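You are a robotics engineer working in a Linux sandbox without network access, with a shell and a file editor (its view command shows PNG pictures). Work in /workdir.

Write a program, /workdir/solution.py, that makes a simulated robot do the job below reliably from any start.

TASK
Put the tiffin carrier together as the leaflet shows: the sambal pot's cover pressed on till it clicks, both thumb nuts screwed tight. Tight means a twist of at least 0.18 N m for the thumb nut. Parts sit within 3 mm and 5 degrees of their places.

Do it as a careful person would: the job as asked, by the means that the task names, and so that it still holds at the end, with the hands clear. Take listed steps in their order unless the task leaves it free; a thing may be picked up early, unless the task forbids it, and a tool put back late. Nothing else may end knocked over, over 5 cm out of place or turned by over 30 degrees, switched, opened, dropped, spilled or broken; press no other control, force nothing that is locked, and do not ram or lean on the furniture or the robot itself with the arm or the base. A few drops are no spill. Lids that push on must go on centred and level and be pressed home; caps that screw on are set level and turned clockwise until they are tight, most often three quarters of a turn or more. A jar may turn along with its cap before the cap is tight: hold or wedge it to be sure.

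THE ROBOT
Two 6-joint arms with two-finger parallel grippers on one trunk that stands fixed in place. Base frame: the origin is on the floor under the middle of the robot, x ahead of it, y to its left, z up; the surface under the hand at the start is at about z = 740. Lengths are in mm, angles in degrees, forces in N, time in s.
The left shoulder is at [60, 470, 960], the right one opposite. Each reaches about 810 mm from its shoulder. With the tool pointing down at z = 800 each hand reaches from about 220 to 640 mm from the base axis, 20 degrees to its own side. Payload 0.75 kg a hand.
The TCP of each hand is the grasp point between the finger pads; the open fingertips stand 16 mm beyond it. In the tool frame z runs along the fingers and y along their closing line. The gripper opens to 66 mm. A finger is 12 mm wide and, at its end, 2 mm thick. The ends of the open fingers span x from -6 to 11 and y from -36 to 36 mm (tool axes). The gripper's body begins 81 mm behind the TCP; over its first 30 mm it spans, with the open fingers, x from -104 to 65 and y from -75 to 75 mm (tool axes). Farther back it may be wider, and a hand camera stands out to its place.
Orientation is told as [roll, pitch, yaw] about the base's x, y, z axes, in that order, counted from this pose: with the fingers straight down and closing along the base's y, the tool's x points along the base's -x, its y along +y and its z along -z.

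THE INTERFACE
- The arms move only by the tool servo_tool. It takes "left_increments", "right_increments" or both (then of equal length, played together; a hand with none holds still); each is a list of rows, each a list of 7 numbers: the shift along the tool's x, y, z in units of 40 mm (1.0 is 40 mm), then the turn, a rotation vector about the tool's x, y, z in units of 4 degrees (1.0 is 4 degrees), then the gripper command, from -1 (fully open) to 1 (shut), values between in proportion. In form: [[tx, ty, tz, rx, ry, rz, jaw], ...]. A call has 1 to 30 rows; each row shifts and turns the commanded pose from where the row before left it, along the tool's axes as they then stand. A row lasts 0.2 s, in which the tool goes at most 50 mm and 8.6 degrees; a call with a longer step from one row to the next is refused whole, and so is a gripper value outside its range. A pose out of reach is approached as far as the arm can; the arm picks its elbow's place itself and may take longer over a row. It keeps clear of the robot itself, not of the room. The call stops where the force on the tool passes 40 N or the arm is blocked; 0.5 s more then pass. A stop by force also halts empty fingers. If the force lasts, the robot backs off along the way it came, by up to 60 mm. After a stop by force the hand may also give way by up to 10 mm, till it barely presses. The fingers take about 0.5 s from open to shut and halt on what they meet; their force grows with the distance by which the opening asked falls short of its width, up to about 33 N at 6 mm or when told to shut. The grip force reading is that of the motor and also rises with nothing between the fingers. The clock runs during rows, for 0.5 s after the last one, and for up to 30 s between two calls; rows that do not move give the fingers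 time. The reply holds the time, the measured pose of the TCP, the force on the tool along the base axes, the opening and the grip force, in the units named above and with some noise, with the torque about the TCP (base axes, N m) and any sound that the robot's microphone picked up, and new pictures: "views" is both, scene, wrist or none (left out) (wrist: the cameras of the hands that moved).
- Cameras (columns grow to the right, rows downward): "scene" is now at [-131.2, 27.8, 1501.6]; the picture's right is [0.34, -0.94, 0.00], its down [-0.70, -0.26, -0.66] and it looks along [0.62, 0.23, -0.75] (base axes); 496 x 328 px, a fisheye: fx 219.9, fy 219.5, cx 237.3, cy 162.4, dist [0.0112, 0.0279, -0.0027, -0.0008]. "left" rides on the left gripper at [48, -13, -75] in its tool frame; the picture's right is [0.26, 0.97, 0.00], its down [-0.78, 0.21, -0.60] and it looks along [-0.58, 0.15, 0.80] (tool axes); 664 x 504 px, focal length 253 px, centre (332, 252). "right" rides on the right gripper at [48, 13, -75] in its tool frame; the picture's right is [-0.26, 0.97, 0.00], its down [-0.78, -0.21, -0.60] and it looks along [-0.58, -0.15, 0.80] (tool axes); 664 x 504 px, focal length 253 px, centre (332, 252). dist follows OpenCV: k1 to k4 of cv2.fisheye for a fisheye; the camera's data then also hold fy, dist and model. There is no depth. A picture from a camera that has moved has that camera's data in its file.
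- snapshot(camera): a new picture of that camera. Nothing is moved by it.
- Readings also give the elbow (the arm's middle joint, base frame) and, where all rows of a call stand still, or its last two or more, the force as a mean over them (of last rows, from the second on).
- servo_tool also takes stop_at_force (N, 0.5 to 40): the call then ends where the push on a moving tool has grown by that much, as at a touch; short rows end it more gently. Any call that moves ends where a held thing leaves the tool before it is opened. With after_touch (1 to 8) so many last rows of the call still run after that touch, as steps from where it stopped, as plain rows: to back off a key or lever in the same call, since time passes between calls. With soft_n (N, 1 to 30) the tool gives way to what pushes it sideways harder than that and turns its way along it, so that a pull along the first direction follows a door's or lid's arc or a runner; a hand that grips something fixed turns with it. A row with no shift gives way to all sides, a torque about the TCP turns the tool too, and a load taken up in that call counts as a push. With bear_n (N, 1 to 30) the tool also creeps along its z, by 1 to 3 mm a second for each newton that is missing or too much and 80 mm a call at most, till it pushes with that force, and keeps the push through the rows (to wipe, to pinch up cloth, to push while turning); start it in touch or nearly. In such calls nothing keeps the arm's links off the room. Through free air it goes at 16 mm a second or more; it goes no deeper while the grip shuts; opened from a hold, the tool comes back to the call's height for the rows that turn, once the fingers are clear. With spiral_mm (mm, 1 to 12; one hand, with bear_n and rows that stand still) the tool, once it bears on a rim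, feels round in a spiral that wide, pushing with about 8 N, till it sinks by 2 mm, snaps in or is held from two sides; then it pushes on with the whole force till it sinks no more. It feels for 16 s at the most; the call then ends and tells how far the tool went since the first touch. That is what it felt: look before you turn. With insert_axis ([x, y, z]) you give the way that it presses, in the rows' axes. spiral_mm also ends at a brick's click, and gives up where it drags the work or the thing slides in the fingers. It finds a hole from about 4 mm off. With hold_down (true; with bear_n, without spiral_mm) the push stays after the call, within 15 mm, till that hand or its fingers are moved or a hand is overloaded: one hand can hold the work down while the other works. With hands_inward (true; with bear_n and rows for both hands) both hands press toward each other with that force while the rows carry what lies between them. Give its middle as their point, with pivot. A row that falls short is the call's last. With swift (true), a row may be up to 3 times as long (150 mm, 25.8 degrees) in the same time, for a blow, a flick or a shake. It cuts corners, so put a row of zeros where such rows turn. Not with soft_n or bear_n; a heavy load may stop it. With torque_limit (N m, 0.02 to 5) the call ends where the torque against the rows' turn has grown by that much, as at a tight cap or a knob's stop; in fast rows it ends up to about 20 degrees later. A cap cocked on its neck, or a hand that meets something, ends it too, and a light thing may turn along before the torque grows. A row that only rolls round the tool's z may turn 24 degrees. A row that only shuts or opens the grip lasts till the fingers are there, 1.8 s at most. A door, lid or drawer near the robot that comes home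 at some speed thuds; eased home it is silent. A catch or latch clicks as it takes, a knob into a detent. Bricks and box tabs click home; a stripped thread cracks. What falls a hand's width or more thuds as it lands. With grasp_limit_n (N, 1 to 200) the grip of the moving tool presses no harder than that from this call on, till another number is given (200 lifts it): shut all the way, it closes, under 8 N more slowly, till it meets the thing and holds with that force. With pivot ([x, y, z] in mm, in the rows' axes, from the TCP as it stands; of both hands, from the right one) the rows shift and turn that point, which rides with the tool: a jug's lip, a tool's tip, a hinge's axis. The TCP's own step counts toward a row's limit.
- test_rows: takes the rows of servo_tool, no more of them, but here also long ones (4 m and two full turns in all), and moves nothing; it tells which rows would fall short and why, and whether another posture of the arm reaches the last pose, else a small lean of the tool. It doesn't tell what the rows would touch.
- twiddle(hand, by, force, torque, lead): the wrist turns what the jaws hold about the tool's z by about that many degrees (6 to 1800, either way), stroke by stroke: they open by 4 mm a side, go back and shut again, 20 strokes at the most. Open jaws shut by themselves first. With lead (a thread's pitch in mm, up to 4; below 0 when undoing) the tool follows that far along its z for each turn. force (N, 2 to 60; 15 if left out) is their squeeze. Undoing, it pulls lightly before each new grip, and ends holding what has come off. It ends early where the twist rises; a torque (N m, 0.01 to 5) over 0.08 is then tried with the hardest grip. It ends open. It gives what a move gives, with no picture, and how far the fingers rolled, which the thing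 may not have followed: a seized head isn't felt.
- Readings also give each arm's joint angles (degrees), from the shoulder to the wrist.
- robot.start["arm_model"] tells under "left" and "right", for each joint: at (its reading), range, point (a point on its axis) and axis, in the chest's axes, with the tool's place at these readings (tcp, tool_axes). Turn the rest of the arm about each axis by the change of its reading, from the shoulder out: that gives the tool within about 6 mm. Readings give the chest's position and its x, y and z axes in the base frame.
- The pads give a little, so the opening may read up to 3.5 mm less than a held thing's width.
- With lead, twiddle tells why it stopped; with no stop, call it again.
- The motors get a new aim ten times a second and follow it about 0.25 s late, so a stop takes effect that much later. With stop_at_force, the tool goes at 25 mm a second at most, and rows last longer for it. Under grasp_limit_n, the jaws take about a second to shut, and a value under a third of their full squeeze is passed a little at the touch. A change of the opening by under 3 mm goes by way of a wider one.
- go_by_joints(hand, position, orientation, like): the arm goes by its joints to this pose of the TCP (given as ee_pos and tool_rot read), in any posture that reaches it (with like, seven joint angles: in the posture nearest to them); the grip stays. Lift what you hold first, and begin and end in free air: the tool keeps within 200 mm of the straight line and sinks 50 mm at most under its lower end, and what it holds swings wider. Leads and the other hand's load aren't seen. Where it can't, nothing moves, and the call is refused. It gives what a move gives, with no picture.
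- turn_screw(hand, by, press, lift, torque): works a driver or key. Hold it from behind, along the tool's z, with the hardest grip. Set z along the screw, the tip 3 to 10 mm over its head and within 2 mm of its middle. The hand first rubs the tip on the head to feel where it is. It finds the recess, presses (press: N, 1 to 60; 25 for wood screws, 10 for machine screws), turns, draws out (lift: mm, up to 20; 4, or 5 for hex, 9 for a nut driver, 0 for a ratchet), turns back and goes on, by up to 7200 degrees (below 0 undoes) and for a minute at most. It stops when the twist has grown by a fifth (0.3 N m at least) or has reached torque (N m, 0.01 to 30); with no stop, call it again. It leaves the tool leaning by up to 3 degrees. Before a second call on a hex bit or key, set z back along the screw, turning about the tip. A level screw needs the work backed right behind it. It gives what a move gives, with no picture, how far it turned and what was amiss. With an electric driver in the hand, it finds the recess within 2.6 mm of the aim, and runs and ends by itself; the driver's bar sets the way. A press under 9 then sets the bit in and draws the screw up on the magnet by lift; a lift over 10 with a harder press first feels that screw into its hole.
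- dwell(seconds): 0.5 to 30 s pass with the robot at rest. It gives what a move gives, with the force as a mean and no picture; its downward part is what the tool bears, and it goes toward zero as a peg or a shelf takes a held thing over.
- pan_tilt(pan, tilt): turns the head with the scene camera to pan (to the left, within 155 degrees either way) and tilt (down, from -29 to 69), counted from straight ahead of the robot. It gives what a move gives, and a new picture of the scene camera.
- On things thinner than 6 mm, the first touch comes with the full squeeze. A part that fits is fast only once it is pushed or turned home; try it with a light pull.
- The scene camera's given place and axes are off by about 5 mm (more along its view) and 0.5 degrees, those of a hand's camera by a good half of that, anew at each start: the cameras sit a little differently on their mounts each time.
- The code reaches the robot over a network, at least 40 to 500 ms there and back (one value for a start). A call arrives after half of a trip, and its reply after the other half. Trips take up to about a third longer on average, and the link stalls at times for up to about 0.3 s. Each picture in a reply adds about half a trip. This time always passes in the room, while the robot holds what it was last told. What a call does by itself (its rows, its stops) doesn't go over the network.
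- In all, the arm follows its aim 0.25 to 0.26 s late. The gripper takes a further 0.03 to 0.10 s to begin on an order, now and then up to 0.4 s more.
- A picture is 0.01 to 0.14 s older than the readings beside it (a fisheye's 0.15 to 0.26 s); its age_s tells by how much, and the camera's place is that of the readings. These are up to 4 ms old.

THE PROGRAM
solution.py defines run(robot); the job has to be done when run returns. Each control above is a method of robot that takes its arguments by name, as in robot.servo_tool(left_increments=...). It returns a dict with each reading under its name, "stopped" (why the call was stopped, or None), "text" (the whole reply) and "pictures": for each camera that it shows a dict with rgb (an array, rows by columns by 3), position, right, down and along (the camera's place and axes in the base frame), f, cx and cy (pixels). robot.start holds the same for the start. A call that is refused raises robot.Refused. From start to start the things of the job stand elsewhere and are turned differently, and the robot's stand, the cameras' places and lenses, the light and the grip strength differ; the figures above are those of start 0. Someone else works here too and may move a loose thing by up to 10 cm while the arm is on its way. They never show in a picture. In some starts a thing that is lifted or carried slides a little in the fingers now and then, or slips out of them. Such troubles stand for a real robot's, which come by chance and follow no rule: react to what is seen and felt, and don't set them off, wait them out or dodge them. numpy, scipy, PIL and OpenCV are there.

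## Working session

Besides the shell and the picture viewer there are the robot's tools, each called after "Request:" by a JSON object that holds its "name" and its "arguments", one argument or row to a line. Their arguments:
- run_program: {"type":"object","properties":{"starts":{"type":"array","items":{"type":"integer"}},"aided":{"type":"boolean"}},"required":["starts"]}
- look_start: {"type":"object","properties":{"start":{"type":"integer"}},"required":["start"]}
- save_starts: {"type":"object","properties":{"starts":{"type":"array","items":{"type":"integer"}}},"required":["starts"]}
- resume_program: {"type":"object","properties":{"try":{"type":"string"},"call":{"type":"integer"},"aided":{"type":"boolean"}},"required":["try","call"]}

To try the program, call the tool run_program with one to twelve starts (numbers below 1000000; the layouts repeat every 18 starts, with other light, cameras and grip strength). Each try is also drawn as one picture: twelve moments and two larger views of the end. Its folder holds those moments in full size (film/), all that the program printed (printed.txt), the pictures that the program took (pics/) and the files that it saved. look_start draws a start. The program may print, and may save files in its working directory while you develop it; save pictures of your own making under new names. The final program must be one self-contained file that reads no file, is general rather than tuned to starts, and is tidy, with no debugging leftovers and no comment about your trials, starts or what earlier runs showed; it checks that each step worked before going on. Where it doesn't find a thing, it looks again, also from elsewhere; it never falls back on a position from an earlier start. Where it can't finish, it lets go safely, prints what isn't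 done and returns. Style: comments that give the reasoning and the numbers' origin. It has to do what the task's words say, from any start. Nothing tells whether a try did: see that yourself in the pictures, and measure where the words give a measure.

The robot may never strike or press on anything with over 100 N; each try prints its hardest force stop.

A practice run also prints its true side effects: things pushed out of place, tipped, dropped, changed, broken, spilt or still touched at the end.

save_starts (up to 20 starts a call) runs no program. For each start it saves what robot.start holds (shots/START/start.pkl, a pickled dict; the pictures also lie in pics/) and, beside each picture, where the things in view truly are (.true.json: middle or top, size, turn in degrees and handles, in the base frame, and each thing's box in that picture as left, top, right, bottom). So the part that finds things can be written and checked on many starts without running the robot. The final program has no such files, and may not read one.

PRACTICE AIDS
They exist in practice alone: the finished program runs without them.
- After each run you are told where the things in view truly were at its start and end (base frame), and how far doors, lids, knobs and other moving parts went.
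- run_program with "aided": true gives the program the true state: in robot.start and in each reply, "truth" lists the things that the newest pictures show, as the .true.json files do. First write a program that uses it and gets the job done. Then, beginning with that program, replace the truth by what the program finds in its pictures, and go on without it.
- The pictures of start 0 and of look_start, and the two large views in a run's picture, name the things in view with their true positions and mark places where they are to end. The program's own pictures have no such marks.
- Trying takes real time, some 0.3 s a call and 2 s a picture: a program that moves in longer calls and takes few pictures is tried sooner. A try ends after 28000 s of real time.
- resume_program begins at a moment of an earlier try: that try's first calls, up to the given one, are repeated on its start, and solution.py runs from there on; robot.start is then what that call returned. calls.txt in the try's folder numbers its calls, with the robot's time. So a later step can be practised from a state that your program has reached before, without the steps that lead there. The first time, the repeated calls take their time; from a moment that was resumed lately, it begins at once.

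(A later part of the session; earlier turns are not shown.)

```bash
cd /workdir; cat src/40_vision.py
```

```text
# ----------------------------------------------------------------------------
# Seeing: outlines are fitted to the edges in the hand cameras' pictures
# ----------------------------------------------------------------------------


def sample(image, places):
    """The image's values at these (column, row) places, an array of three axes."""
    return cv2.remap(image, places.astype(np.float32), None, cv2.INTER_LINEAR, borderMode=cv2.BORDER_REPLICATE)


def doubled(v):
    """Directions at twice their angle: the two sides of a thin line then add up."""
    return np.stack([v[..., 0] ** 2 - v[..., 1] ** 2, 2 * v[..., 0] * v[..., 1]], -1)


ODDNESS = 0.004   # a pose five standard deviations from the guess must match a tenth better
FEWEST = 12       # a fit needs so many points of the outline: twice as many as it has unknowns


class View:
    """What a hand's camera has before it at these joint readings."""

    def __init__(self, arm, reading, arms):
        self.arm, self.reading = arm, reading
        self.slip = np.zeros(6)  # what the calibration leaves over, in camera axes
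        self.screens = [(other, other.reading.copy(), hand_body(other.sign, other.width))
                        for other in arms if other is not arm]
        self.fingers = Body(fingers(arm.width))

    @property
    def camera(self):
        return self.arm.tcp_at(self.reading + self.arm.offset) @ self.arm.mount @ from_twist(self.slip)

    def project(self, points):
        """Pixels for points in camera axes."""
        return self.arm.middle + self.arm.focal * points[..., :2] / np.maximum(points[..., 2:], 1)

    def shows(self, points, others):
        """Which points (base axes) lie in the picture, not behind a hand or one of `others`."""
        camera = self.camera
        eye, local = camera[:3, 3], apply(inverse(camera), points)
        pixels = self.project(local)
        free = (local[:, 2] > 15) & np.all((pixels > 4) & (pixels < self.arm.size - 5), axis=1)
        bodies = [(camera @ inverse(self.arm.mount), self.fingers, 0.5)]
        bodies += [(arm.tcp_at(reading + arm.offset), body, 1) for arm, reading, body in self.screens]
        rays = unit(points - eye)
        for other in others:
            # Only things near a line of sight are worth the full test.
            toward = other.pose[:3, 3] - eye
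            if np.any(toward @ toward - (rays @ toward) ** 2 < other.kind.radius ** 2 + other.kind.height ** 2):
                bodies.append((other.pose, other.kind, 0.5))
        for T, body, grow in bodies:
            if free.any():
                back = inverse(T)
                free[free] = ~body.hides(apply(back, points[free]), apply(back, eye), grow)
        return free

    def edges_of(self, kind, T, others):
        """The outline's points that can be seen with the thing at T, and their share of it."""
        eye = apply(inverse(T), self.camera[:3, 3])
        edges = kind.edges(eye)
        edges = edges[~kind.hides(edges[:, :3], eye, -0.6)]
        free = self.shows(apply(T, edges[:, :3]), others)
        return edges[free], free.sum() / max(len(free), 1)

    def trace(self, edges, seen):
        """For edge points of a thing at `seen` (camera axes): their pixels, the normals
        there, and how the pixels move with a twist of the thing in its own axes."""
        points = apply(seen, edges[:, :3])
        lens = np.zeros((len(edges), 2, 3))
        lens[:, 0, 0] = lens[:, 1, 1] = 1
        lens[:, :, 2] = -points[:, :2] / points[:, 2:]
        lens = lens @ seen[:3, :3] * (self.arm.focal / points[:, 2])[:, None, None]
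        along, outward = (np.einsum("nij,nj->ni", lens, edges[:, k:k + 3]) for k in (3, 6))
        normals = unit(along)[:, ::-1] * [1, -1]
        normals *= np.where(np.sum(normals * outward, 1, keepdims=True) < 0, -1, 1)
        return self.project(points), normals, np.concatenate([lens, np.cross(edges[:, None, :3], lens)], 2)

    def tempered(self, rows, kind, seen):
        """Sums up a fit's rows (a twist's six columns first) in six rows, and weakens them:
        blur and the model's own errors shift whole edges by some 0.1 pixels or mm,
        which no number of points averages out.  That tells most on the distance."""
        rows, eye = np.linalg.qr(rows, mode="r")[:6], inverse(seen)[:3, 3]
        bias = np.hypot(0.07, 0.1 * np.linalg.norm(eye) / self.arm.focal)
        floor = np.diag(np.r_[[0.6 * bias] * 3, [bias / kind.radius] * 3] ** 2)
        floor[:3, :3] += np.outer(eye, eye) * (bias / kind.radius) ** 2
        return np.linalg.solve(np.linalg.cholesky(np.eye(6) + rows[:, :6] @ floor @ rows[:, :6].T), rows)

    def foresee(self, thing, others):
        """The weights that a Sighting of the thing would have, with edges found to a pixel."""
        edges, _ = self.edges_of(thing.kind, thing.pose, others)
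        if len(edges) < 2 * FEWEST:
            return np.zeros((6, 6))
        seen = inverse(self.camera) @ thing.pose
        _, normals, moves = self.trace(edges, seen)
        return self.tempered(np.einsum("ni,nij->nj", normals, moves), thing.kind, seen)


class Picture(View):
    def __init__(self, arm, data, arms):
        super().__init__(arm, joints_for(arm.shoulder, camera_pose(data) @ inverse(arm.told_mount)), arms)
        self.rgb, self.sightings = np.asarray(data["rgb"]), []
        self._image = self._slopes = self._blurred = None

    @property
    def image(self):
        """Evenly exposed, with the shadows lifted and the grain smoothed."""
        if self._image is None:
            bright = np.percentile(self.rgb[::4, ::4].max(2), 80)
            self._image = cv2.GaussianBlur(190 * (self.rgb.astype(np.float32) / np.float32(bright)) ** 0.8, (0, 0), 0.7)
        return self._image

    @property
    def slopes(self):
        """The direction of each pixel's edge, toward the light side; short where it is faint."""
        if self._slopes is None:
            soft = cv2.GaussianBlur(self.image, (0, 0), 1.0)
            both = np.stack([cv2.Sobel(soft, -1, 1, 0), cv2.Sobel(soft, -1, 0, 1)], 3) / 8
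            strongest = np.take_along_axis(both, (both ** 2).sum(3).argmax(2)[:, :, None, None], 2)[:, :, 0]
            self._slopes = strongest / np.sqrt((strongest ** 2).sum(2, keepdims=True) + 2.5 ** 2)
        return self._slopes

    def shelve(self):
        self._image = self._slopes = self._blurred = None

    def agreement(self, pixels, normals, shades, blur=0):
        """Up to 1: how well the picture's edges run with the outline's, within 2 ** blur pixels."""
        if not blur:
            cosine = np.sum(sample(self.slopes, pixels) * normals, -1)
            return np.where(cosine * shades < 0, 0, cosine ** 2)
        if not self._blurred:
            self._blurred = [doubled(self.slopes)]
            for _ in range(3):
                self._blurred.append(1.5 * cv2.pyrDown(self._blurred[-1]))
        return np.sum(sample(self._blurred[blur], pixels / 2 ** blur) * doubled(normals), -1).clip(-0.2, 1)

    def nearest_edges(self, pixels, normals, shades, reach):
        """How far along each normal the best edge within `reach` pixels lies, and its contrast."""
        steps = np.arange(-reach - 1, reach + 1.01, 0.5)
        line = pixels[:, None] + steps[:, None] * normals[:, None]
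        profile = sum(sample(self.image, line + k * normals[:, None, ::-1] * [1, -1]) for k in (-1, 0, 1)) / 3
        change = profile[:, 2:] - profile[:, :-2]
        contrast = np.where(shades[:, None] * change.sum(2) < 0, 0, np.linalg.norm(change, axis=2))
        left, peak, right = contrast[:, :-2], contrast[:, 1:-1], contrast[:, 2:]
        merit = np.sqrt(peak) * ((peak > left) & (peak >= right)) * np.exp(-0.5 * (steps[2:-2] / reach) ** 2)
        best = np.arange(len(pixels)), merit.argmax(1)
        left, peak, right = left[best], peak[best], right[best]
        between = np.clip(0.5 * (left - right) / (left - 2 * peak + right - 1e-9), -1, 1)
        return steps[2:-2][best[1]] + 0.5 * between, peak * (merit[best] > 0)


def hunt(picture, kind, T, doubt, others, rng):
    """The pose within the doubt (a covariance, own axes) whose outline lies best on edges.

    A swarm of poses is bred from its best members, first on blurred edges, then on sharper ones."""
    edges, _ = picture.edges_of(kind, T, others)
    if len(edges) < FEWEST:
        return T
    edges, seen = edges[::len(edges) // 110 + 1], inverse(picture.camera) @ T
    _, normals, moves = picture.trace(edges, seen)
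    slopes, belief = np.einsum("ni,nij->nj", normals, moves), np.linalg.inv(doubt)
    stiffness = slopes.T @ slopes / len(slopes)   # a twist's mean square shift of the edges
    coarsest = int(np.clip(np.log2(np.sqrt(np.sum(stiffness * doubt)) / 1.5), 0, 3))
    swarm = rng.standard_normal((600, 6)) @ np.linalg.cholesky(doubt).T * rng.uniform(0, 1.5, (600, 1))
    for blur in np.repeat(np.arange(coarsest, -1, -1), 3):
        turns = seen[:3, :3] @ Rotation.from_rotvec(swarm[:, 3:]).as_matrix()
        pixels = picture.project(edges[:, :3] @ turns.transpose(0, 2, 1) + apply(seen, swarm[:, :3])[:, None])
        merit = picture.agreement(pixels, normals, edges[:, 9], blur).mean(1) - ODDNESS * np.sum(swarm @ belief * swarm, 1)
        best = swarm[np.argsort(-merit)[:24]]
        step = np.linalg.cholesky(np.linalg.inv(6 * stiffness / 4 ** blur + 4 * belief))
        swarm = np.vstack([best, np.repeat(best, 10, axis=0) + rng.standard_normal((240, 6)) @ step.T * rng.uniform(0.3, 2, (240, 1))])
    return T @ from_twist(best[0])


class Sighting:
    """One thing's outline fitted in one picture, beginning at the pose `start`.

    `seen` is its pose in camera axes.  A further twist of it in its own axes has
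    the misfit `weights @ twist - target`, in standard deviations.  `match` is the
    share of the outline in view that lies on an edge, `share` how much is in view."""

    def __init__(self, picture, kind, start, guess, doubt, others):
        self.picture, self.pose, self.match, self.merit = picture, start, 0.0, -np.inf
        camera, belief = picture.camera, np.linalg.inv(doubt)
        for turn, reach in enumerate((2.5, 2, 1.5, 1.5)):
            if turn % 2 == 0:
                edges, self.share = picture.edges_of(kind, self.pose, others)
            if len(edges) < FEWEST:
                return
            self.seen, away = inverse(camera) @ self.pose, to_twist(inverse(guess) @ self.pose)
            pixels, normals, moves = picture.trace(edges, self.seen)
            gaps, contrast = picture.nearest_edges(pixels, normals, edges[:, 9], reach)
            slopes, twist = np.einsum("ni,nij->nj", normals, moves), np.zeros(6)
            for k in range(4):
                # A clear edge is found to about 0.3 pixels; stray ones count for less and less.
                trust = np.clip(contrast / 12, 0, 1) * (contrast > 2.5) / 0.3 ** 2
                trust /= 1 + ((gaps - slopes @ twist) / max(0.3, reach / (2 + k))) ** 2
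                twist = np.linalg.solve(slopes.T * trust @ slopes + belief, slopes.T * trust @ gaps - belief @ away)
            self.pose = self.pose @ from_twist(twist)
        aligned = picture.agreement((pixels + gaps[:, None] * normals)[None], normals, 0)[0] > 0.3
        # Close to the lens the model's own errors of 0.2 mm are more than a pixel.
        near = np.maximum(0.75, 0.25 * np.linalg.norm(moves[:, 0, :3], axis=1))
        self.hits = (np.abs(gaps - slopes @ twist) < near) & (contrast > 2.5) & aligned
        self.match = self.hits.mean()
        self.merit = self.match - ODDNESS * (away + twist) @ belief @ (away + twist)
        rows = picture.tempered(np.c_[slopes, gaps] * np.sqrt(trust)[:, None], kind, self.seen)
        self.weights, self.target = rows[:, :6], rows[:, 6]
        self.stay, self.misfit = None, None

    @property
    def is_good(self):
        return self.match > 0.55 and self.merit > 0.45


def best_sighting(picture, kind, guess, doubt, others, rng):
    """Fits from the guess itself and from up to three hunts; a very good fit ends it early."""
    best = Sighting(picture, kind, guess, guess, doubt, others)
    for _ in range(3):
        if best.merit > 0.85 or best.share < 0.02:
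            break
        found = Sighting(picture, kind, hunt(picture, kind, guess, doubt, others, rng), guess, doubt, others)
        again = np.abs(apply(found.pose, kind.points[::20]) - apply(best.pose, kind.points[::20])).max() < 1
        best = max(best, found, key=lambda sighting: sighting.merit)
        if again:
            break
    return best


# What is not known of an arm at the start: the task gives 2 to 6 degrees for the
# tool, made up by the joints' zeros, and some mm and 0.3 degrees for the camera.
CALIBRATION_DOUBT = np.r_[1.5, 1, 1, 3, 2, 3, spread((2.5, 2.5, 3.5), 0.3)]
SLIP_DOUBT = spread(0.3, 0.1)


class Adjustment:
    """One round of least squares over each arm's joint offsets and camera mount, each
    picture's slip and each stay's pose.  It moves them all to what best explains the
    sightings, and then tells how sure they are."""

    def __init__(self, arms, pictures, stays):
        stays = [*stays, *[s.stay for picture in pictures for s in picture.sightings]]
        stays = list(dict.fromkeys(stays + [stay.base for stay in stays if stay.base]))
        self.slots, self.size = {}, 0
        for item in [*arms, *pictures, *stays]:
            self.slots[item] = self.size + np.arange(12 if item in arms else 6)
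            self.size += len(self.slots[item])
        normal, pull = np.zeros((self.size, self.size)), np.zeros(self.size)

        def add(items, rows, misfit, weight):
            slot = self.slot(items)
            normal[np.ix_(slot, slot)] += rows.T @ weight @ rows
            pull[slot] -= rows.T @ weight @ misfit

        for arm in arms:
            away = np.r_[arm.offset, to_twist(inverse(arm.told_mount) @ arm.mount)]
            add([arm], np.eye(12), away, np.diag(CALIBRATION_DOUBT ** -2))
        for stay in stays:
            # A thing may lean on a rim or a peg, so a guess that is far off loses its weight.
            away = to_twist(inverse(stay.expected) @ stay.pose)
            weight = np.linalg.inv(stay.doubt + np.diag(away ** 2) / 4)
            if stay.base:
                add([stay, stay.base], np.c_[np.eye(6), -adjoint(inverse(stay.guess))], away, weight)
            else:
                add([stay], np.eye(6), away, weight)
        for picture in pictures:
            add([picture], np.eye(6), picture.slip, np.diag(SLIP_DOUBT ** -2))
            for s, (local, slopes) in zip(picture.sightings, self.links(picture, [s.stay for s in picture.sightings])):
                misfit = s.weights @ to_twist(inverse(s.seen) @ local) - s.target
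                # A sighting counts in full at first, and less if it then stays at odds with the rest.
                s.misfit = 0 if s.misfit is None else misfit @ misfit
                add([picture.arm, picture, s.stay], s.weights @ slopes, misfit, np.eye(6) / (1 + s.misfit / 25))
        self.factor = cho_factor(normal, check_finite=False)
        step = cho_solve(self.factor, pull, check_finite=False)
        for arm in arms:
            arm.offset = arm.offset + step[self.slots[arm]][:6]
            arm.mount = arm.mount @ from_twist(step[self.slots[arm]][6:])
        for picture in pictures:
            picture.slip = picture.slip + step[self.slots[picture]]
        for stay in stays:
            stay.pose = stay.pose @ from_twist(step[self.slots[stay]])

    def slot(self, items):
        return np.concatenate([self.slots[item] for item in items])

    @staticmethod
    def links(picture, stays):
        """Each stay's pose in camera axes, and how that moves with the unknowns of arm, picture and stay."""
        arm, back = picture.arm, inverse(picture.camera)
        slopes = np.c_[adjoint(back) @ jacobian(arm.shoulder, picture.reading + arm.offset), np.eye(6), np.eye(6)]
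        return [(back @ stay.pose, np.c_[-adjoint(inverse(back @ stay.pose)) @ slopes, np.eye(6)]) for stay in stays]

    def covariance(self, *items):
        slot = self.slot(items)
        return cho_solve(self.factor, 1.0 * (np.arange(self.size)[:, None] == slot), check_finite=False)[slot]

    def doubt(self, picture, stay):
        """How unsure a stay's pose is as this camera sees it."""
        _, slopes = self.links(picture, [stay])[0]
        return slopes @ self.covariance(picture.arm, picture, stay) @ slopes.T
```

```bash
cd /workdir; cat src/50_room.py
```

```text
# ----------------------------------------------------------------------------
# Keeping clear, and getting about
# ----------------------------------------------------------------------------

PLATFORM = 185, 840   # the front and the top of the slab that the arms stand on
FOREARM_POINTS = Body([block(0, FOREARM, -45, 45, -45, 45)]).points


class Clearance:
    """Tells for joint angles how near the arm, and its load, come to anything else.

    `shapes` are pairs of a kind and a pose; `load` is such a pair in tool axes."""

    def __init__(self, arm, opening, shapes, other=None, load=None):
        self.arm, self.body = arm, hand_body(arm.sign, opening)
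        clouds = [apply(T, kind.points) for kind, T in shapes] + [np.zeros((1, 3))]
        if other:
            frames = joint_frames(other.shoulder, other.q)
            clouds += [apply(frames[-1], hand_body(other.sign, other.width + 30).points), apply(frames[2], FOREARM_POINTS)]
        self.points = np.vstack(clouds)
        self.tree = cKDTree(self.points)
        self.load = apply(load[1], load[0].points[::2]) if load else np.zeros((1, 3))

    def of_hand(self, T):
        """The hand's part, without the table.  Its bulk is less well known than
        the fingers are, and swings wider, so it is taken as 5 mm larger."""
        x, _, z = apply(T, self.body.corners.reshape(-1, 3)).T
        room = min(np.maximum(x - PLATFORM[0], z - PLATFORM[1]).min(), x.min() - 60, 40.0)
        local = apply(inverse(T), self.points)
        local = local[np.all(np.abs(local + [20, 0, 110]) < [130, 120, 170], axis=1)]
        if not len(local):
            return room
        gaps = self.body.distance(local).min(1)
        return min(gaps[:-4].min(), gaps[-4:].min() - 5, room)

    def __call__(self, q):
        frames = joint_frames(self.arm.shoulder, q)
        corners = apply(frames[-1], self.body.corners.reshape(-1, 3))
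        load = apply(frames[-1], self.load)
        near, _ = self.tree.query(np.vstack([load, apply(frames[2], FOREARM_POINTS[::3])]), distance_upper_bound=40)
        x, y, z = np.vstack([corners, load]).T
        # The table lies below, and the room's walls stand beyond it.
        return min(self.of_hand(frames[-1]), near.min(), z.min() - TRAY_FLOOR, 820 - x.max(), 640 - np.abs(y).max())

    def along(self, way):
        """The least clearance on the way through these joint angles."""
        least = 40.0
        for a, b in zip(way, way[1:]):
            # A degree of each joint moves the hand by at most about so many mm.
            count = int(np.linalg.norm((b - a) * [11, 11, 8, 4, 4, 2]) / 18) + 1
            for k in range(count):
                least = min(least, self(a + (b - a) * (k + 1) / count))
                if least < 0:
                    return least
        return least


def raised(arm, q, height):
    """The joint angles for the same pose lifted to this height, and drawn in as far as that needs."""
    T = arm.tcp_at(q)
    T[2, 3] = max(T[2, 3], height)
    inward = unit((arm.shoulder - T[:3, 3]) * [1, 1, 0])
    found = (arm.reach(shift(*inward * mm) @ T) for mm in range(0, 200, 10))
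    return next((q for q in found if q is not None), q)


def route(arm, goal, clearance):
    """Joint angles to pass on the way to the goal's: the shortest way that keeps 20 mm
    clear, or else the clearest.  None if every way comes too near to something."""
    start, ways = arm.q, [[goal]]
    for height in (860, 930, 1000, 1070):
        up, over = raised(arm, start, height), raised(arm, goal, height)
        drawn_in = (up + over) / 2 + [0, -25, 20, 0, 5, 0]
        ways += [[up, goal], [over, goal], [up, over, goal], [up, drawn_in, over, goal]]
    enough = min(20, clearance(start) - 1, clearance(goal) - 1)
    best, most = None, min(8, enough - 3)
    for way in ways:
        least = clearance.along([start, *way])
        if least > most:
            best, most = way, least
        if most >= enough:
            break
    return best


# ----------------------------------------------------------------------------
# The room: the arms, the things, and the pictures that tell where they are
# ----------------------------------------------------------------------------

# This line of sight from a hand's camera (tool axes) passes well clear of the fingers.
SIGHT = unit(np.array([-0.27, 0, 0.96]))
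CALIBRATED = spread(0.8, 0.25)   # how far a calibrated camera may be from where it is thought to be
PLAY = spread((0.6, 0.6, 0.4), (0.4, 0.4, 0.6))   # an eye is 1 mm wider than its rod all round


def standing(mm, degrees):
    """The doubt of a thing on a level floor: it may only shift and turn."""
    return spread((mm, mm, 0.3), (0.2, 0.2, degrees))


class Room:
    def __init__(self, robot):
        self.robot = robot
        self.arms = [Arm(robot, "left"), Arm(robot, "right")]
        self.arms[0].other, self.arms[1].other = self.arms[::-1]
        self.things, self.pictures, self.belief = [], [], None
        self.frame, self.fitted = None, []
        self.rng = np.random.default_rng(0)

    def known(self, *but):
        return [thing for thing in self.things if thing.stay and thing not in but]

    def shapes(self, *but):
        return [(thing.kind, thing.pose) for thing in self.known(*but)]

    def floor_at(self, place):
        for tray in self.known():
            if tray.kind in (TIER_TRAY, LID_TRAY) and np.all(np.abs(apply(inverse(tray.pose), (*place[:2], 0))[:2]) < (150, 160)):
                return TRAY_FLOOR
        return TABLE

    def bears(self, points):
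        """Whether there is table under all these points."""
        return points[:, 0].min() > 255

    def clearance(self, arm):
        return Clearance(arm, max(arm.width, arm.opening), self.shapes(arm.held), arm.other,
                         arm.held and (arm.held.kind, arm.grip))

    def travel(self, arm, goal):
        """Takes the arm to these joint angles; the other arm makes way if it must."""
        way = route(arm, goal, self.clearance(arm))
        if way is None and not self.is_parked(arm.other):
            self.park(arm.other)
            way = route(arm, goal, self.clearance(arm))
        if way is None:
            raise Trouble(f"there is no clear way for the {arm.side} arm")
        arm.go(way)

    @staticmethod
    def parking(arm):
        """High over the arm's own corner of the table."""
        return shift(310, 400 * arm.sign, 1020) @ DOWN

    def is_parked(self, arm):
        return np.linalg.norm(arm.miss(self.parking(arm))[:3]) < 40

    def park(self, arm):
        if not self.is_parked(arm):
            way = route(arm, joints_for(arm.shoulder, self.parking(arm)), self.clearance(arm))
            if way is None:
                raise Trouble(f"there is no clear way back for the {arm.side} arm")
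            arm.go(way)

    def renew(self, thing, T, doubt):
        """The thing has moved or may have, so earlier pictures no longer tell where it is."""
        thing.stay = Stay(T, doubt)

    def stir(self, mm=1.0, degrees=0.7):
        """The carrier has been touched and may have slid by about so much."""
        frame = self.frame
        self.renew(frame, shift(*frame.pose[:2, 3], TABLE) @ about(2, heading(frame.pose)), standing(mm, degrees))
        for thing in self.fitted:
            thing.stay = Stay(thing.seat, PLAY, frame.stay)

    def adjust(self):
        pictures = [picture for picture in self.pictures[:-1] if picture.sightings]
        # The first pictures, from all over the table, and the latest are enough for the calibration.
        pictures = pictures[:20] + pictures[20:][-40:] + self.pictures[-1:]
        return Adjustment(self.arms, pictures, [thing.stay for thing in self.known()])

    def photograph(self, arm):
        picture = Picture(arm, self.robot.snapshot(camera=arm.side)["pictures"][arm.side], self.arms)
        self.pictures.append(picture)
        return picture

    def sight(self, picture, thing):
        """Fits the thing's outline where it should be, and failing that in a wider round."""
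        if thing.holder:
            thing.holder.grip = inverse(thing.holder.tcp) @ thing.stay.pose
        doubt = self.adjust().doubt(picture, thing.stay) + np.diag(spread(0.2, 0.1) ** 2)
        for wider in (1.5, 4):
            record(self, picture, thing, doubt * wider ** 2)
            sighting = best_sighting(picture, thing.kind, thing.stay.pose, doubt * wider ** 2, self.known(thing), self.rng)
            log('   look', len(self.pictures) - 1, picture.arm.side, thing.name, 'match %.2f share %.2f' % (sighting.match, sighting.share), to_twist(inverse(thing.stay.pose) @ sighting.pose) * [1, 1, 1, 57, 57, 57] if sighting.match else '', 'sd %.1f' % np.sqrt(np.trace(doubt[:3, :3])))
            if sighting.is_good:
                sighting.stay = thing.stay
                picture.sightings.append(sighting)
                return True
        return False

    def look(self, arm, things):
        """Takes a picture and returns those of the things that are found in it."""
        picture = self.photograph(arm)
        found = [thing for thing in things if self.sight(picture, thing)]
        picture.shelve()
        for _ in range(3):
            self.belief = self.adjust()
        for thing in things:
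            if thing.holder:
                thing.holder.grip = inverse(thing.holder.tcp) @ thing.stay.pose
        keep(self, picture, things, found)
        return found

    def viewpoints(self, arm, point):
        """Joint angles, drawn by lot, from which the arm's camera has this point before it."""
        toward = point - arm.shoulder
        facing_it, clearance = about(2, np.degrees(np.arctan2(toward[1], toward[0]))), self.clearance(arm)
        for lean, side, yaw, far in self.rng.uniform((-5, -45, -170, 115), (70, 45, 170, 270), (600, 4)):
            turn = (facing_it @ about(1, -lean) @ about(0, side) @ about(2, yaw) @ DOWN)[:3, :3]
            q = arm.reach(pose(turn, point - turn @ (arm.mount[:3, 3] + far * SIGHT)), 3)
            if q is not None and clearance(q) > 20:
                yield q

    def measure(self, thing, bases, points, within, movers, views=1):
        """Looks till it is known within so many mm how these points of the thing (its axes)
        lie to the last of `bases`; the other bases help to find that one.

        Each time the view is taken that promises most.  The arms `movers` go where they
        are needed.  The thing has to show in at least so many `views`."""
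        pair, seen, still = [thing, *bases[-1:]], [], list(self.arms)
        places = apply(thing.pose, points)
        moves = np.array([np.hstack([sign * adjoint(shift(*-place) @ part.pose)[:3] for part, sign in zip(pair, (1, -1))])
                          for place in places]) * [[1], [1], [0.5]]

        def blur(covariance):
            return np.sqrt(np.einsum("kij,jl,kil->k", moves, covariance, moves).max())

        def promise(arm, q):
            view = View(arm, q - arm.offset, self.arms)
            weights = block_diag(*[view.foresee(part, self.known(part)) for part in pair])
            camera = np.vstack([adjoint(inverse(part.pose) @ view.camera) for part in pair]) * CALIBRATED
            gain = covariance @ weights.T
            noise = np.eye(len(weights)) + weights @ (covariance + camera @ camera.T) @ weights.T
            # Going somewhere has to be worth a sixth of the error, and more if it is far.
            effort = np.abs(q - arm.q).sum()
            return blur(covariance - gain @ np.linalg.solve(noise, gain.T)) * (1 + 0.15 * (effort > 0) + effort / 2500)

        self.belief = self.adjust()
        for _ in range(views + 5):
            covariance = self.belief.covariance(*[part.stay for part in pair])
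            if blur(covariance) < within and seen.count(thing) >= views and pair[-1] in seen:
                log('  measured blur %.2f' % blur(covariance), *[truth(self, part) for part in pair])
                return
            choices = [(promise(arm, arm.q), arm, arm.q) for arm in still]
            if not choices or min(choice[0] for choice in choices) > min(within, 0.9 * blur(covariance)):
                choices += [(promise(arm, q), arm, q) for arm in movers
                            for q in itertools.islice(self.viewpoints(arm, places.mean(0)), 40)]
            for hope, arm, q in sorted(choices, key=lambda choice: choice[0])[:6]:
                way = route(arm, q, self.clearance(arm)) if np.any(q != arm.q) else []
                if way is not None:
                    log('   view', arm.side, 'blur %.2f -> %.2f' % (blur(covariance), hope), 'moves' if way else 'stays')
                    arm.go(way)
                    seen += self.look(arm, [*bases, thing])
                    still = [other for other in still if other is not arm]
                    break
        if thing not in seen or pair[-1] not in seen or blur(self.belief.covariance(*[part.stay for part in pair])) > 2 * within:
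            raise Trouble(f"the {thing.name if thing not in seen else pair[-1].name} is not to be seen where it should be")
```

```bash
cd /workdir; cat src/70_handling.py src/80_job.py
```

```text
# ----------------------------------------------------------------------------
# Taking hold of things and setting them down
# ----------------------------------------------------------------------------

PAD = np.array([4.0, 0, 9])   # the middle of the fingertips' pads, in tool axes
HOVER = 70   # mm above a grasp: the thing is in the camera's view, the fingers are clear of it


class Grasp:
    """A way to hold a thing: the pads close on `point` (its axes) along the thing's y
    turned by `angle`.  The hand may roll about the thing's x and lean about the closing
    line; its fingertips stay above `lowest`.  `cost` tells how much less safe a hold it is."""

    def __init__(self, point, width, opening, angle=0, lean=0, roll=0, lowest=0, cost=0, pad=PAD):
        self.width, self.opening, self.cost = width, opening, cost + abs(lean) / 12 + abs(roll) / 10
        self.point, self.letting = np.array(point, float), width + 8   # it is let go by 4 mm a side
        T = shift(*point) @ about(2, angle) @ about(0, roll) @ about(1, lean) @ DOWN @ shift(*-np.array(pad))
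        tips = apply(T, [(-2, 0, 16), (10, 0, 16)])[:, 2].min()
        self.tool = shift(z=max(lowest - tips, 0)) @ T


LEANS = (0, 15, -15, 30, -30, 42, -42)
# A tier is pinched at its wall, half way between the eyes, so that the hand passes between the rods.
TIER_GRASPS = [Grasp(apply(about(2, off), (0, 53.4, 36)), 2.2, 26, off + flip, lean, cost=abs(off) / 20)
               for off in (0, 12, -12, 22, -22, 32, -32) for flip in (0, 180) for lean in LEANS[:5]]
GRASPS = {
    SLOTTED_TIER: TIER_GRASPS, PLAIN_TIER: TIER_GRASPS, SEATED_TIER: TIER_GRASPS,
    FRAME: [Grasp((ROD_X, 0, 110), 6, 36, angle, lean, cost=2 * abs(np.cos(np.radians(angle))))
            for angle in range(0, 360, 30) for lean in (*LEANS, 55, -55)],
    DIVIDER: [Grasp((x, 0, 26), 3, 22, 0, lean, cost=abs(x) / 25) for x in (0, 16, -16, 24, -24, 32, -32) for lean in LEANS],
    POT: [Grasp((0, 0, 24), 44, opening, 0, lean) for lean in LEANS for opening in (64, 53)],
    COVER: [Grasp((0, 0, 5), 50, opening, 0, lean, lowest=2.5) for lean in LEANS for opening in (OPEN, 59)],
    # A nut is held on the wrist's axis, so that it can be turned.
    NUT: [Grasp((0, 0, 11), 25, opening, 0, lean, lowest=6, pad=(0, 0, 9)) for lean in LEANS for opening in (46, 35)],
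    LID: [Grasp((0, 0, 18), 20, 42, angle, lean, lowest=12) for angle in range(0, 180, 20) for lean in LEANS],
    HANDLE: [Grasp((0, 0, 40), 17.6, 40, 0, lean, roll) for lean in LEANS for roll in (0, 20, -20)],
}


def twins(kind, T):
    """The poses in which a thing looks just as it does at T."""
    return [T @ about(2, angle) for angle in range(0, 360, 15 if kind.is_round else 180)]


def best_hold(arm, kind, T, grasp, lift, clearance):
    """Of a thing's twin poses, the one at which this grasp has most room, down at the
    thing and `lift` mm above it; and a mark for that room, below 0 if there is too little."""
    best, most = None, -1
    for twin in twins(kind, T):
        tool = twin @ grasp.tool
        ends = [arm.reach(tool, 2), arm.reach(shift(z=lift) @ tool, 2)]
        if ends[0] is None or ends[1] is None:
            continue
        spare = np.min([np.minimum(q - JOINT_RANGE[:, 0], JOINT_RANGE[:, 1] - q) for q in ends])
        gap = min(clearance.of_hand(shift(z=up) @ tool) for up in (0, 25, 60) if up <= lift)
        mark = min(gap, 9) + min(spare, 20) / 4 + min(np.cos(np.radians(ends[0][5])), 0)
        if gap > 2.5 and mark > most:
            best, most = twin, mark
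    return best, most


def choose_grasp(room, thing, start, goal, lift, arms, grasps=None):
    """The arm and the grasp that do best both where the thing is and at its goal."""
    best, most, shapes = None, -np.inf, room.shapes(thing)
    for arm in arms:
        at_start = functools.cache(lambda opening: Clearance(arm, opening, [*shapes, (thing.kind, start)]))
        at_goal = functools.cache(lambda opening: Clearance(arm, opening, shapes))
        for grasp in grasps or GRASPS[thing.kind]:
            first = best_hold(arm, thing.kind, start, grasp, HOVER, at_start(grasp.opening))[1]
            if first >= 0 and first - grasp.cost > most:
                second = best_hold(arm, thing.kind, goal, grasp, lift, at_goal(grasp.letting))[1]
                mark = (min(first, second) + (first + second) / 2) / 2 - grasp.cost
                if second >= 0 and mark > most:
                    best, most = (arm, grasp), mark
    return best


def hold_at(room, arm, thing, T, grasp, lift):
    """The twin of T at which the grasp fits best."""
    shapes = room.shapes(thing) + [(thing.kind, T)] * (not thing.holder)
    twin, _ = best_hold(arm, thing.kind, T, grasp, lift, Clearance(arm, grasp.letting if thing.holder else grasp.opening, shapes))
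    if twin is None:
        raise Trouble(f"the {arm.side} hand has no room at the {thing.name}")
    return twin


def pick(room, arm, thing, grasp):
    """Looks at the thing from just above, takes it and lifts it off."""
    room.park(arm.other)
    arm.set_opening(OPEN)
    room.renew(thing, hold_at(room, arm, thing, thing.pose, grasp, HOVER), spread((2, 2, 0.5), (0.5, 0.5, 1.5)))
    room.travel(arm, arm.reach(shift(z=HOVER) @ thing.pose @ grasp.tool))
    if not room.look(arm, [thing]):
        raise Trouble(f"the {thing.name} is not where it was")
    tool = thing.pose @ grasp.tool
    arm.set_opening(grasp.opening)
    # The fingertips stop just over the thing to take aim.
    above = shift(z=min(thing.kind.height - grasp.point[2], 25) + 16) @ tool
    arm.steer(above, PAD)
    arm.settle(above, PAD, within=1.2, height=4)
    arm.steer(tool, PAD, touching=True)
    arm.settle(tool, PAD, within=1.2, height=1.5, touching=True)
    miss = arm.miss(tool, PAD)
    log('pick', thing.name, arm.side, 'miss', miss * [1, 1, 1, 57, 57, 57], np.round(arm.q))
    if np.linalg.norm(miss[:3]) > 4:
        raise Trouble(f"the {arm.side} hand did not get down round the {thing.name}")
    arm.set_opening(0)
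    log('   width', arm.width, arm.reply[arm.side + '_finger_force'])
    if not grasp.width - 4.5 < arm.width < grasp.width + 3:
        raise Trouble(f"the fingers closed to {arm.width:.0f} mm on the {thing.name}")
    # Closing centres the thing between the fingers.
    grip = inverse(arm.tcp) @ thing.pose
    arm.held, arm.grip, thing.holder = thing, shift(y=-apply(grip, grasp.point)[1]) @ grip, arm
    arm.steer(shift(z=20) @ arm.tcp, pace=8, touching=True)
    arm.steer(shift(z=HOVER) @ tool, touching=True)


def study(room, arm, bases, points, within, slid=2.5, views=2):
    """Measures how these points of the held thing lie to the last of `bases`.  Since it was
    last seen it may have `slid` along the pads by so many mm, and turned by as many degrees."""
    carry = adjoint(inverse(arm.grip) @ shift(*PAD))
    room.renew(arm.held, arm.held.pose, carry * spread((slid, slid / 2, slid), slid) ** 2 @ carry.T + np.diag(CALIBRATED ** 2))
    room.measure(arm.held, bases, points, within, [arm.other], views)


def enter(arm, goal, point, depth):
    """Takes the held thing from just above `goal`, where it first meets its partner, to so
    many mm below.  `point` (the thing's axes) is what has to be in the right place.

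    The stroke is made by the shoulder alone, which moves the hand almost straight
    down and scatters least; the start is set off by the stroke's slant."""
    point, tool = apply(arm.grip, point), goal @ inverse(arm.grip)
    end = joints_for(arm.shoulder, tool)
    if end is None:
        raise Trouble(f"a place is out of the {arm.side} arm's reach")
    arm.settle(arm.tcp_at(end - arm.drop_of(6, point)), point, within=0.6, height=3)
    miss = arm.miss(tool, point)
    log('   settled', arm.miss(arm.tcp_at(end - arm.drop_of(6, point)), point) * [1, 1, 1, 57, 57, 57])
    arm.follow([arm.q + arm.drop_of(depth - miss[2], point)], pace=2, touching=True)
    log('   entered', arm.miss(tool, point) * [1, 1, 1, 57, 57, 57])


def lower(arm, goal, push=3):
    """Lets the held thing down toward its goal and a little beyond.  The arm yields about
    a mm for each newton, so it is sent no more than 15 mm ahead of where it has got to.
    Returns how high above its goal the thing has come to rest."""
    point, tool = arm.grip[:3, 3], goal @ inverse(arm.grip)
    height, stalls = -arm.miss(tool, point)[2], 0
    while height > 0.7 and stalls < 2:
        arm.steer(shift(z=max(height - 15, -push)) @ tool, point, pace=6, touching=True)
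        before, height = height, -arm.miss(tool, point)[2]
        stalls = stalls + 1 if before - height < 1.5 else 0
        log('   lower', arm.miss(tool, point) * [1, 1, 1, 57, 57, 57], arm.reply[arm.side + '_wrist_force'], arm.width)
    return height


def release(room, arm, opening, lift):
    """Lets go without a jerk and draws the hand straight up."""
    thing = arm.held
    arm.follow([arm.q], touching=True)
    T = thing.pose
    arm.set_opening(opening)
    arm.held = thing.holder = None
    room.renew(thing, T, spread(1.5, 1.5))
    arm.steer(shift(z=lift) @ arm.tcp, touching=True)


def carry(room, arm, T):
    """Brings the held thing to this pose."""
    q = arm.reach(T @ inverse(arm.grip))
    if q is None:
        raise Trouble(f"the {arm.side} arm cannot bring the {arm.held.name} to its place")
    room.travel(arm, q)


FOOT = np.array([(1, 0, 0), (-1, 0, 0), (0, 0.5, 0)])


def set_down(room, arm, grasp, place):
    """Stands the held thing on the table or a tray."""
    thing = arm.held
    place = hold_at(room, arm, thing, place, grasp, HOVER)
    carry(room, arm, shift(z=30) @ place)
    study(room, arm, [], FOOT * thing.kind.radius, 3, views=1)
    height = lower(arm, place)
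    release(room, arm, grasp.letting, HOVER)
    if height > 4:
        raise Trouble(f"the {thing.name} came to rest {height:.0f} mm above its place")
    room.renew(thing, place, standing(3, 3))
    room.measure(thing, [], FOOT * thing.kind.radius, 2.5, room.arms)


def free_places(room, thing, taken):
    """Level places for a thing, 25 mm clear of the others and 90 mm of the points `taken`."""
    others = cKDTree(np.vstack([apply(T, kind.points) for kind, T in room.shapes(thing)])[:, :2])
    taken = cKDTree(taken[:, :2])
    for x, y in itertools.product(range(290, 560, 20), range(-480, 481, 20)):
        for angle in (0,) if thing.kind.is_round else (0, 90):
            T = shift(x, y, room.floor_at((x, y))) @ about(2, angle)
            points = apply(T, thing.kind.points[::3])[:, :2]
            gap = others.query(points, distance_upper_bound=60)[0].min()
            if gap > 25 and taken.query(points, distance_upper_bound=90)[0].min() > 90 and room.bears(points):
                yield T, min(gap, 60)


def set_aside(room, thing, taken, suits):
    """Moves a thing to a free place near by that `suits` what comes next."""
    def cost(place):
        T, gap = place
        far = min(np.linalg.norm(T[:2, 3] - arm.shoulder[:2]) for arm in room.arms)
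        return np.linalg.norm(T[:3, 3] - thing.pose[:3, 3]) / 4 + max(far - 480, 0) - gap
    for T, _ in sorted(free_places(room, thing, taken), key=cost):
        way = suits(T) and choose_grasp(room, thing, thing.pose, T, HOVER, room.arms)
        if way:
            log('aside', thing.name, T[:3, 3], way[0].side)
            pick(room, way[0], thing, way[1])
            set_down(room, *way, T)
            return
    raise Trouble(f"there is no place to move the {thing.name} to")


def fetch(room, thing, goal, lift, arms, grasps=None):
    """Picks a thing up with a grasp that also serves at its goal.  Where there is none,
    it is first put down elsewhere.  Returns the arm, the grasp and the goal's twin for it."""
    def way_from(T):
        return choose_grasp(room, thing, T, goal, lift, arms, grasps)
    if not way_from(thing.pose):
        set_aside(room, thing, apply(room.site, FRAME.points), way_from)
    way = way_from(thing.pose)
    if not way:
        raise Trouble(f"no hand can take the {thing.name} to its place")
    arm, grasp = way
    log('fetch', thing.name, arm.side, grasp.point, grasp.cost)
    pick(room, arm, thing, grasp)
    return arm, grasp, hold_at(room, arm, thing, goal, grasp, lift)


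# ----------------------------------------------------------------------------
# The leaflet's steps
# ----------------------------------------------------------------------------

NUT_SEAT = 157.0


def upright_spare(arm, T):
    """Degrees of the elbow's range that are left with the hand upright over a nut at T."""
    q = arm.reach(shift(z=30) @ shift(*T[:3, 3]) @ GRASPS[NUT][0].tool)
    return -99 if q is None else q[2] - JOINT_RANGE[2, 0]


def pairing(room, T, nuts, rods):
    """Which nut goes on which rod (its x) of a frame at T, so that the arm which gets at the
    nut best has most to spare at the rod.  Returns that spare and the pairs."""
    def spare(nut, x):
        far = [np.linalg.norm(nut.pose[:2, 3] - arm.shoulder[:2]) for arm in room.arms]
        return max(upright_spare(arm, T @ shift(x, 0, ROD_TOP)) for arm, mm in zip(room.arms, far) if mm <= max(min(far), 580))
    orders = [list(zip(order, rods)) for order in itertools.permutations(nuts)]
    return max(((min(spare(*pair) for pair in pairs), pairs) for pairs in orders), key=lambda found: found[0])


def choose_site(room, frame):
    """Where to build.  The nuts are turned with the hand upright, and so an arm reaches only
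    about 570 mm; that holds for both arms only at the front, between the trays.  With the
    rods one behind the other, each hand's camera has both in view while the other hand works."""
    fixed = cKDTree(np.vstack([apply(thing.pose, thing.kind.points) for thing in room.known() if thing.kind not in GRASPS]))
    loose = [(thing, cKDTree(apply(thing.pose, thing.kind.points)[:, :2])) for thing in room.known(frame) if thing.kind in GRASPS]
    best, least = None, np.inf
    for x, y, angle in itertools.product(range(330, 390, 10), range(-90, 100, 10), (15, -15, 25, -25, 35, -35, 45, -45)):
        T = shift(x, y, TABLE) @ about(2, angle)
        points = apply(T, FRAME.points[::3])
        spare, _ = pairing(room, T, [thing for thing in room.known() if thing.kind is NUT], (ROD_X, -ROD_X))
        gap = fixed.query(points)[0].min()
        if spare > 6 and gap > 12 and room.floor_at((x, y)) == TABLE and room.bears(points):
            in_way = [thing for thing, tree in loose if tree.query(points[:, :2])[0].min() < 35]
            cost = 3 * len(in_way) + abs(y) / 10 + abs(angle) / 15 - min(spare, 20) / 3 - min(gap, 40) / 8
            if cost < least:
                best, least = (T, in_way), cost
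    if best is None:
        raise Trouble("there is no room to build the carrier within reach")
    return best


def place_frame(room, frame):
    room.site, in_way = choose_site(room, frame)
    log('site', room.site[:3, 3], heading(room.site), [t.name for t in in_way])
    taken = np.vstack([apply(room.site, FRAME.points), apply(frame.pose, FRAME.points)])
    for thing in in_way:
        set_aside(room, thing, taken, lambda T: True)
    arm, grasp, goal = fetch(room, frame, room.site, HOVER, room.arms)
    set_down(room, arm, grasp, goal)
    room.frame = frame


def check_seat(room, thing, base, seat, points):
    room.stir(1.5, 1)
    thing.stay = Stay(inverse(room.frame.pose) @ base.pose @ seat, spread((0.6 if thing.kind is DIVIDER else 2, 2, 2), 1.5), room.frame.stay)
    room.measure(thing, landmarks(room)[:2 if base is room.frame else 1], points, 1.0, room.arms, 2)
    log('SEAT', thing.name, to_twist(inverse(base.pose @ seat) @ thing.pose) * [1, 1, 1, 57, 57, 57], truth(room, thing))
    thing.seat = inverse(room.frame.pose) @ thing.pose
    if thing not in room.fitted:
        room.fitted.append(thing)


def landmarks(room):
    """The carrier's uppermost big part, which shows well, and the frame, which it helps to find."""
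    return [thing for thing in room.fitted if thing.kind.radius > 70 and thing.kind is not HANDLE][-1:] + [room.frame]


def thread(room, thing, seat, eye_height):
    """Puts a part's two eyes over the rods and lets it down to its seat."""
    frame, lift = room.frame, ROD_TOP - eye_height - seat
    eyes = np.array([(ROD_X, 0, eye_height), (-ROD_X, 0, eye_height)])
    arm, grasp, goal = fetch(room, thing, frame.pose @ shift(z=seat), lift + 25, room.arms)
    twin = about(2, heading(inverse(frame.pose) @ goal))
    carry(room, arm, shift(z=lift + 20) @ goal)
    room.stir()
    study(room, arm, landmarks(room), eyes, 0.35)
    for _ in range(6):
        enter(arm, level(frame.pose) @ shift(z=seat + lift) @ twin, (0, 0, eye_height), 8)
        room.stir()
        study(room, arm, landmarks(room), eyes, 0.5, 1, 1)
        off = apply(inverse(frame.pose @ twin) @ thing.pose, eyes) - eyes * [1, 1, 0] - (0, 0, ROD_TOP)
        log('   EYES', off.ravel())
        if off[:, 2].max() < -2.5 and np.hypot(*off[:, :2].T).max() < 3:
            break
        arm.steer(shift(z=12) @ arm.tcp, touching=True)
        room.stir()
        study(room, arm, landmarks(room), eyes, 0.35, 1)
    else:
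        raise Trouble(f"the {thing.name} does not go on the rods")
    lower(arm, level(frame.pose) @ shift(z=seat) @ twin)
    release(room, arm, grasp.letting, lift + 30)
    check_seat(room, thing, frame, shift(z=seat) @ twin, eyes)


def insert(room, thing, base, seat, meets, shown, points):
    """Sets a part into another.  It meets it `meets` mm above its seat, and is studied `shown` mm above."""
    arm, grasp, goal = fetch(room, thing, base.pose @ seat, shown + 20, room.arms)
    seat = inverse(base.pose) @ goal
    carry(room, arm, shift(z=shown + 15) @ goal)
    arm.steer(shift(z=shown) @ goal @ inverse(arm.grip))
    room.stir()
    study(room, arm, list(dict.fromkeys([landmarks(room)[0], base])), points, 0.4)
    arm.heard = ""
    enter(arm, shift(z=meets) @ level(base.pose @ seat), (0, 0, 0), min(meets + 2, 7))
    lower(arm, level(base.pose @ seat))
    log('   in hand at', to_twist(inverse(base.pose @ seat) @ thing.pose) * [1, 1, 1, 57, 57, 57], 'click' in arm.heard)
    release(room, arm, grasp.letting, shown + 40)
    check_seat(room, thing, base, seat, points)
    return arm


def press_cover(room, arm, cover):
    arm.set_opening(20)
    clearance = room.clearance(arm)
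    tool = max((twin @ shift(z=10.6) @ about(1, lean) @ DOWN @ shift(-4, 0, -16) for twin in twins(COVER, level(cover.pose)) for lean in (0, 10, -10)),
               key=lambda T: -99 if arm.reach(shift(z=40) @ T, 4) is None else clearance.of_hand(shift(z=10) @ T) - tilt(T) / 3 - abs(arm.reach(shift(z=40) @ T) - arm.q).sum() / 50)
    room.park(arm.other)
    room.travel(arm, arm.reach(shift(z=40) @ tool))
    arm.settle(shift(z=5) @ tool, (4, 0, 16), within=1)
    arm.heard = ""
    arm.follow([arm.q + arm.drop_of(9, (4, 0, 16))], pace=3, touching=True)
    for push in (8, 14, 20, 26, 32):
        arm.push(push, (4, 0, 16))
        log('press', push, arm.miss(tool, (4, 0, 16)), arm.reply[arm.side + '_wrist_force'], 'click' in arm.heard)
        if 'click' in arm.heard:
            break
    log(arm.reply['text'])
    arm.push(0, (4, 0, 16))
    arm.steer(shift(z=70) @ tool, touching=True)


def screw(room, nut, x):
    frame = room.frame
    goal = level(frame.pose) @ shift(x, 0, ROD_TOP)
    arms = [arm for arm in room.arms if upright_spare(arm, goal) > 2]
    arm, grasp, goal = fetch(room, nut, goal, 25, arms, GRASPS[NUT][:2])
    seat = inverse(level(frame.pose)) @ goal
    carry(room, arm, shift(z=20) @ goal)
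    room.stir()
    study(room, arm, landmarks(room), [(0, 0, 0)], 0.3)
    enter(arm, level(frame.pose) @ seat, (0, 0, 0), 6)
    room.stir()
    study(room, arm, landmarks(room), [(0, 0, 0)], 0.4, 1, 1)
    log('   NUT at', to_twist(inverse(frame.pose @ seat) @ nut.pose) * [1, 1, 1, 57, 57, 57], np.round(arm.q))
    save(room, 'nut%d' % (x < 0))
    for k in range(4):
        r = room.robot.twiddle(hand=arm.side, by=1080, force=15, torque=0.25, lead=1.0)
        arm.take_reading(r)
        log(r['stopped'], r['text'])
        arm.forget_command()
        arm.opening = arm.width
        log(arm.miss(frame.pose @ seat @ inverse(arm.grip)), np.round(arm.q))
        room.look(arm.other, [])
        log(truth(room, nut), truth(room, frame))
        if r['stopped']:
            break
    arm.anchor()
    release(room, arm, 36, 50)
    check_seat(room, nut, frame, shift(x, 0, NUT_SEAT), [(0, 0, 0)])
```

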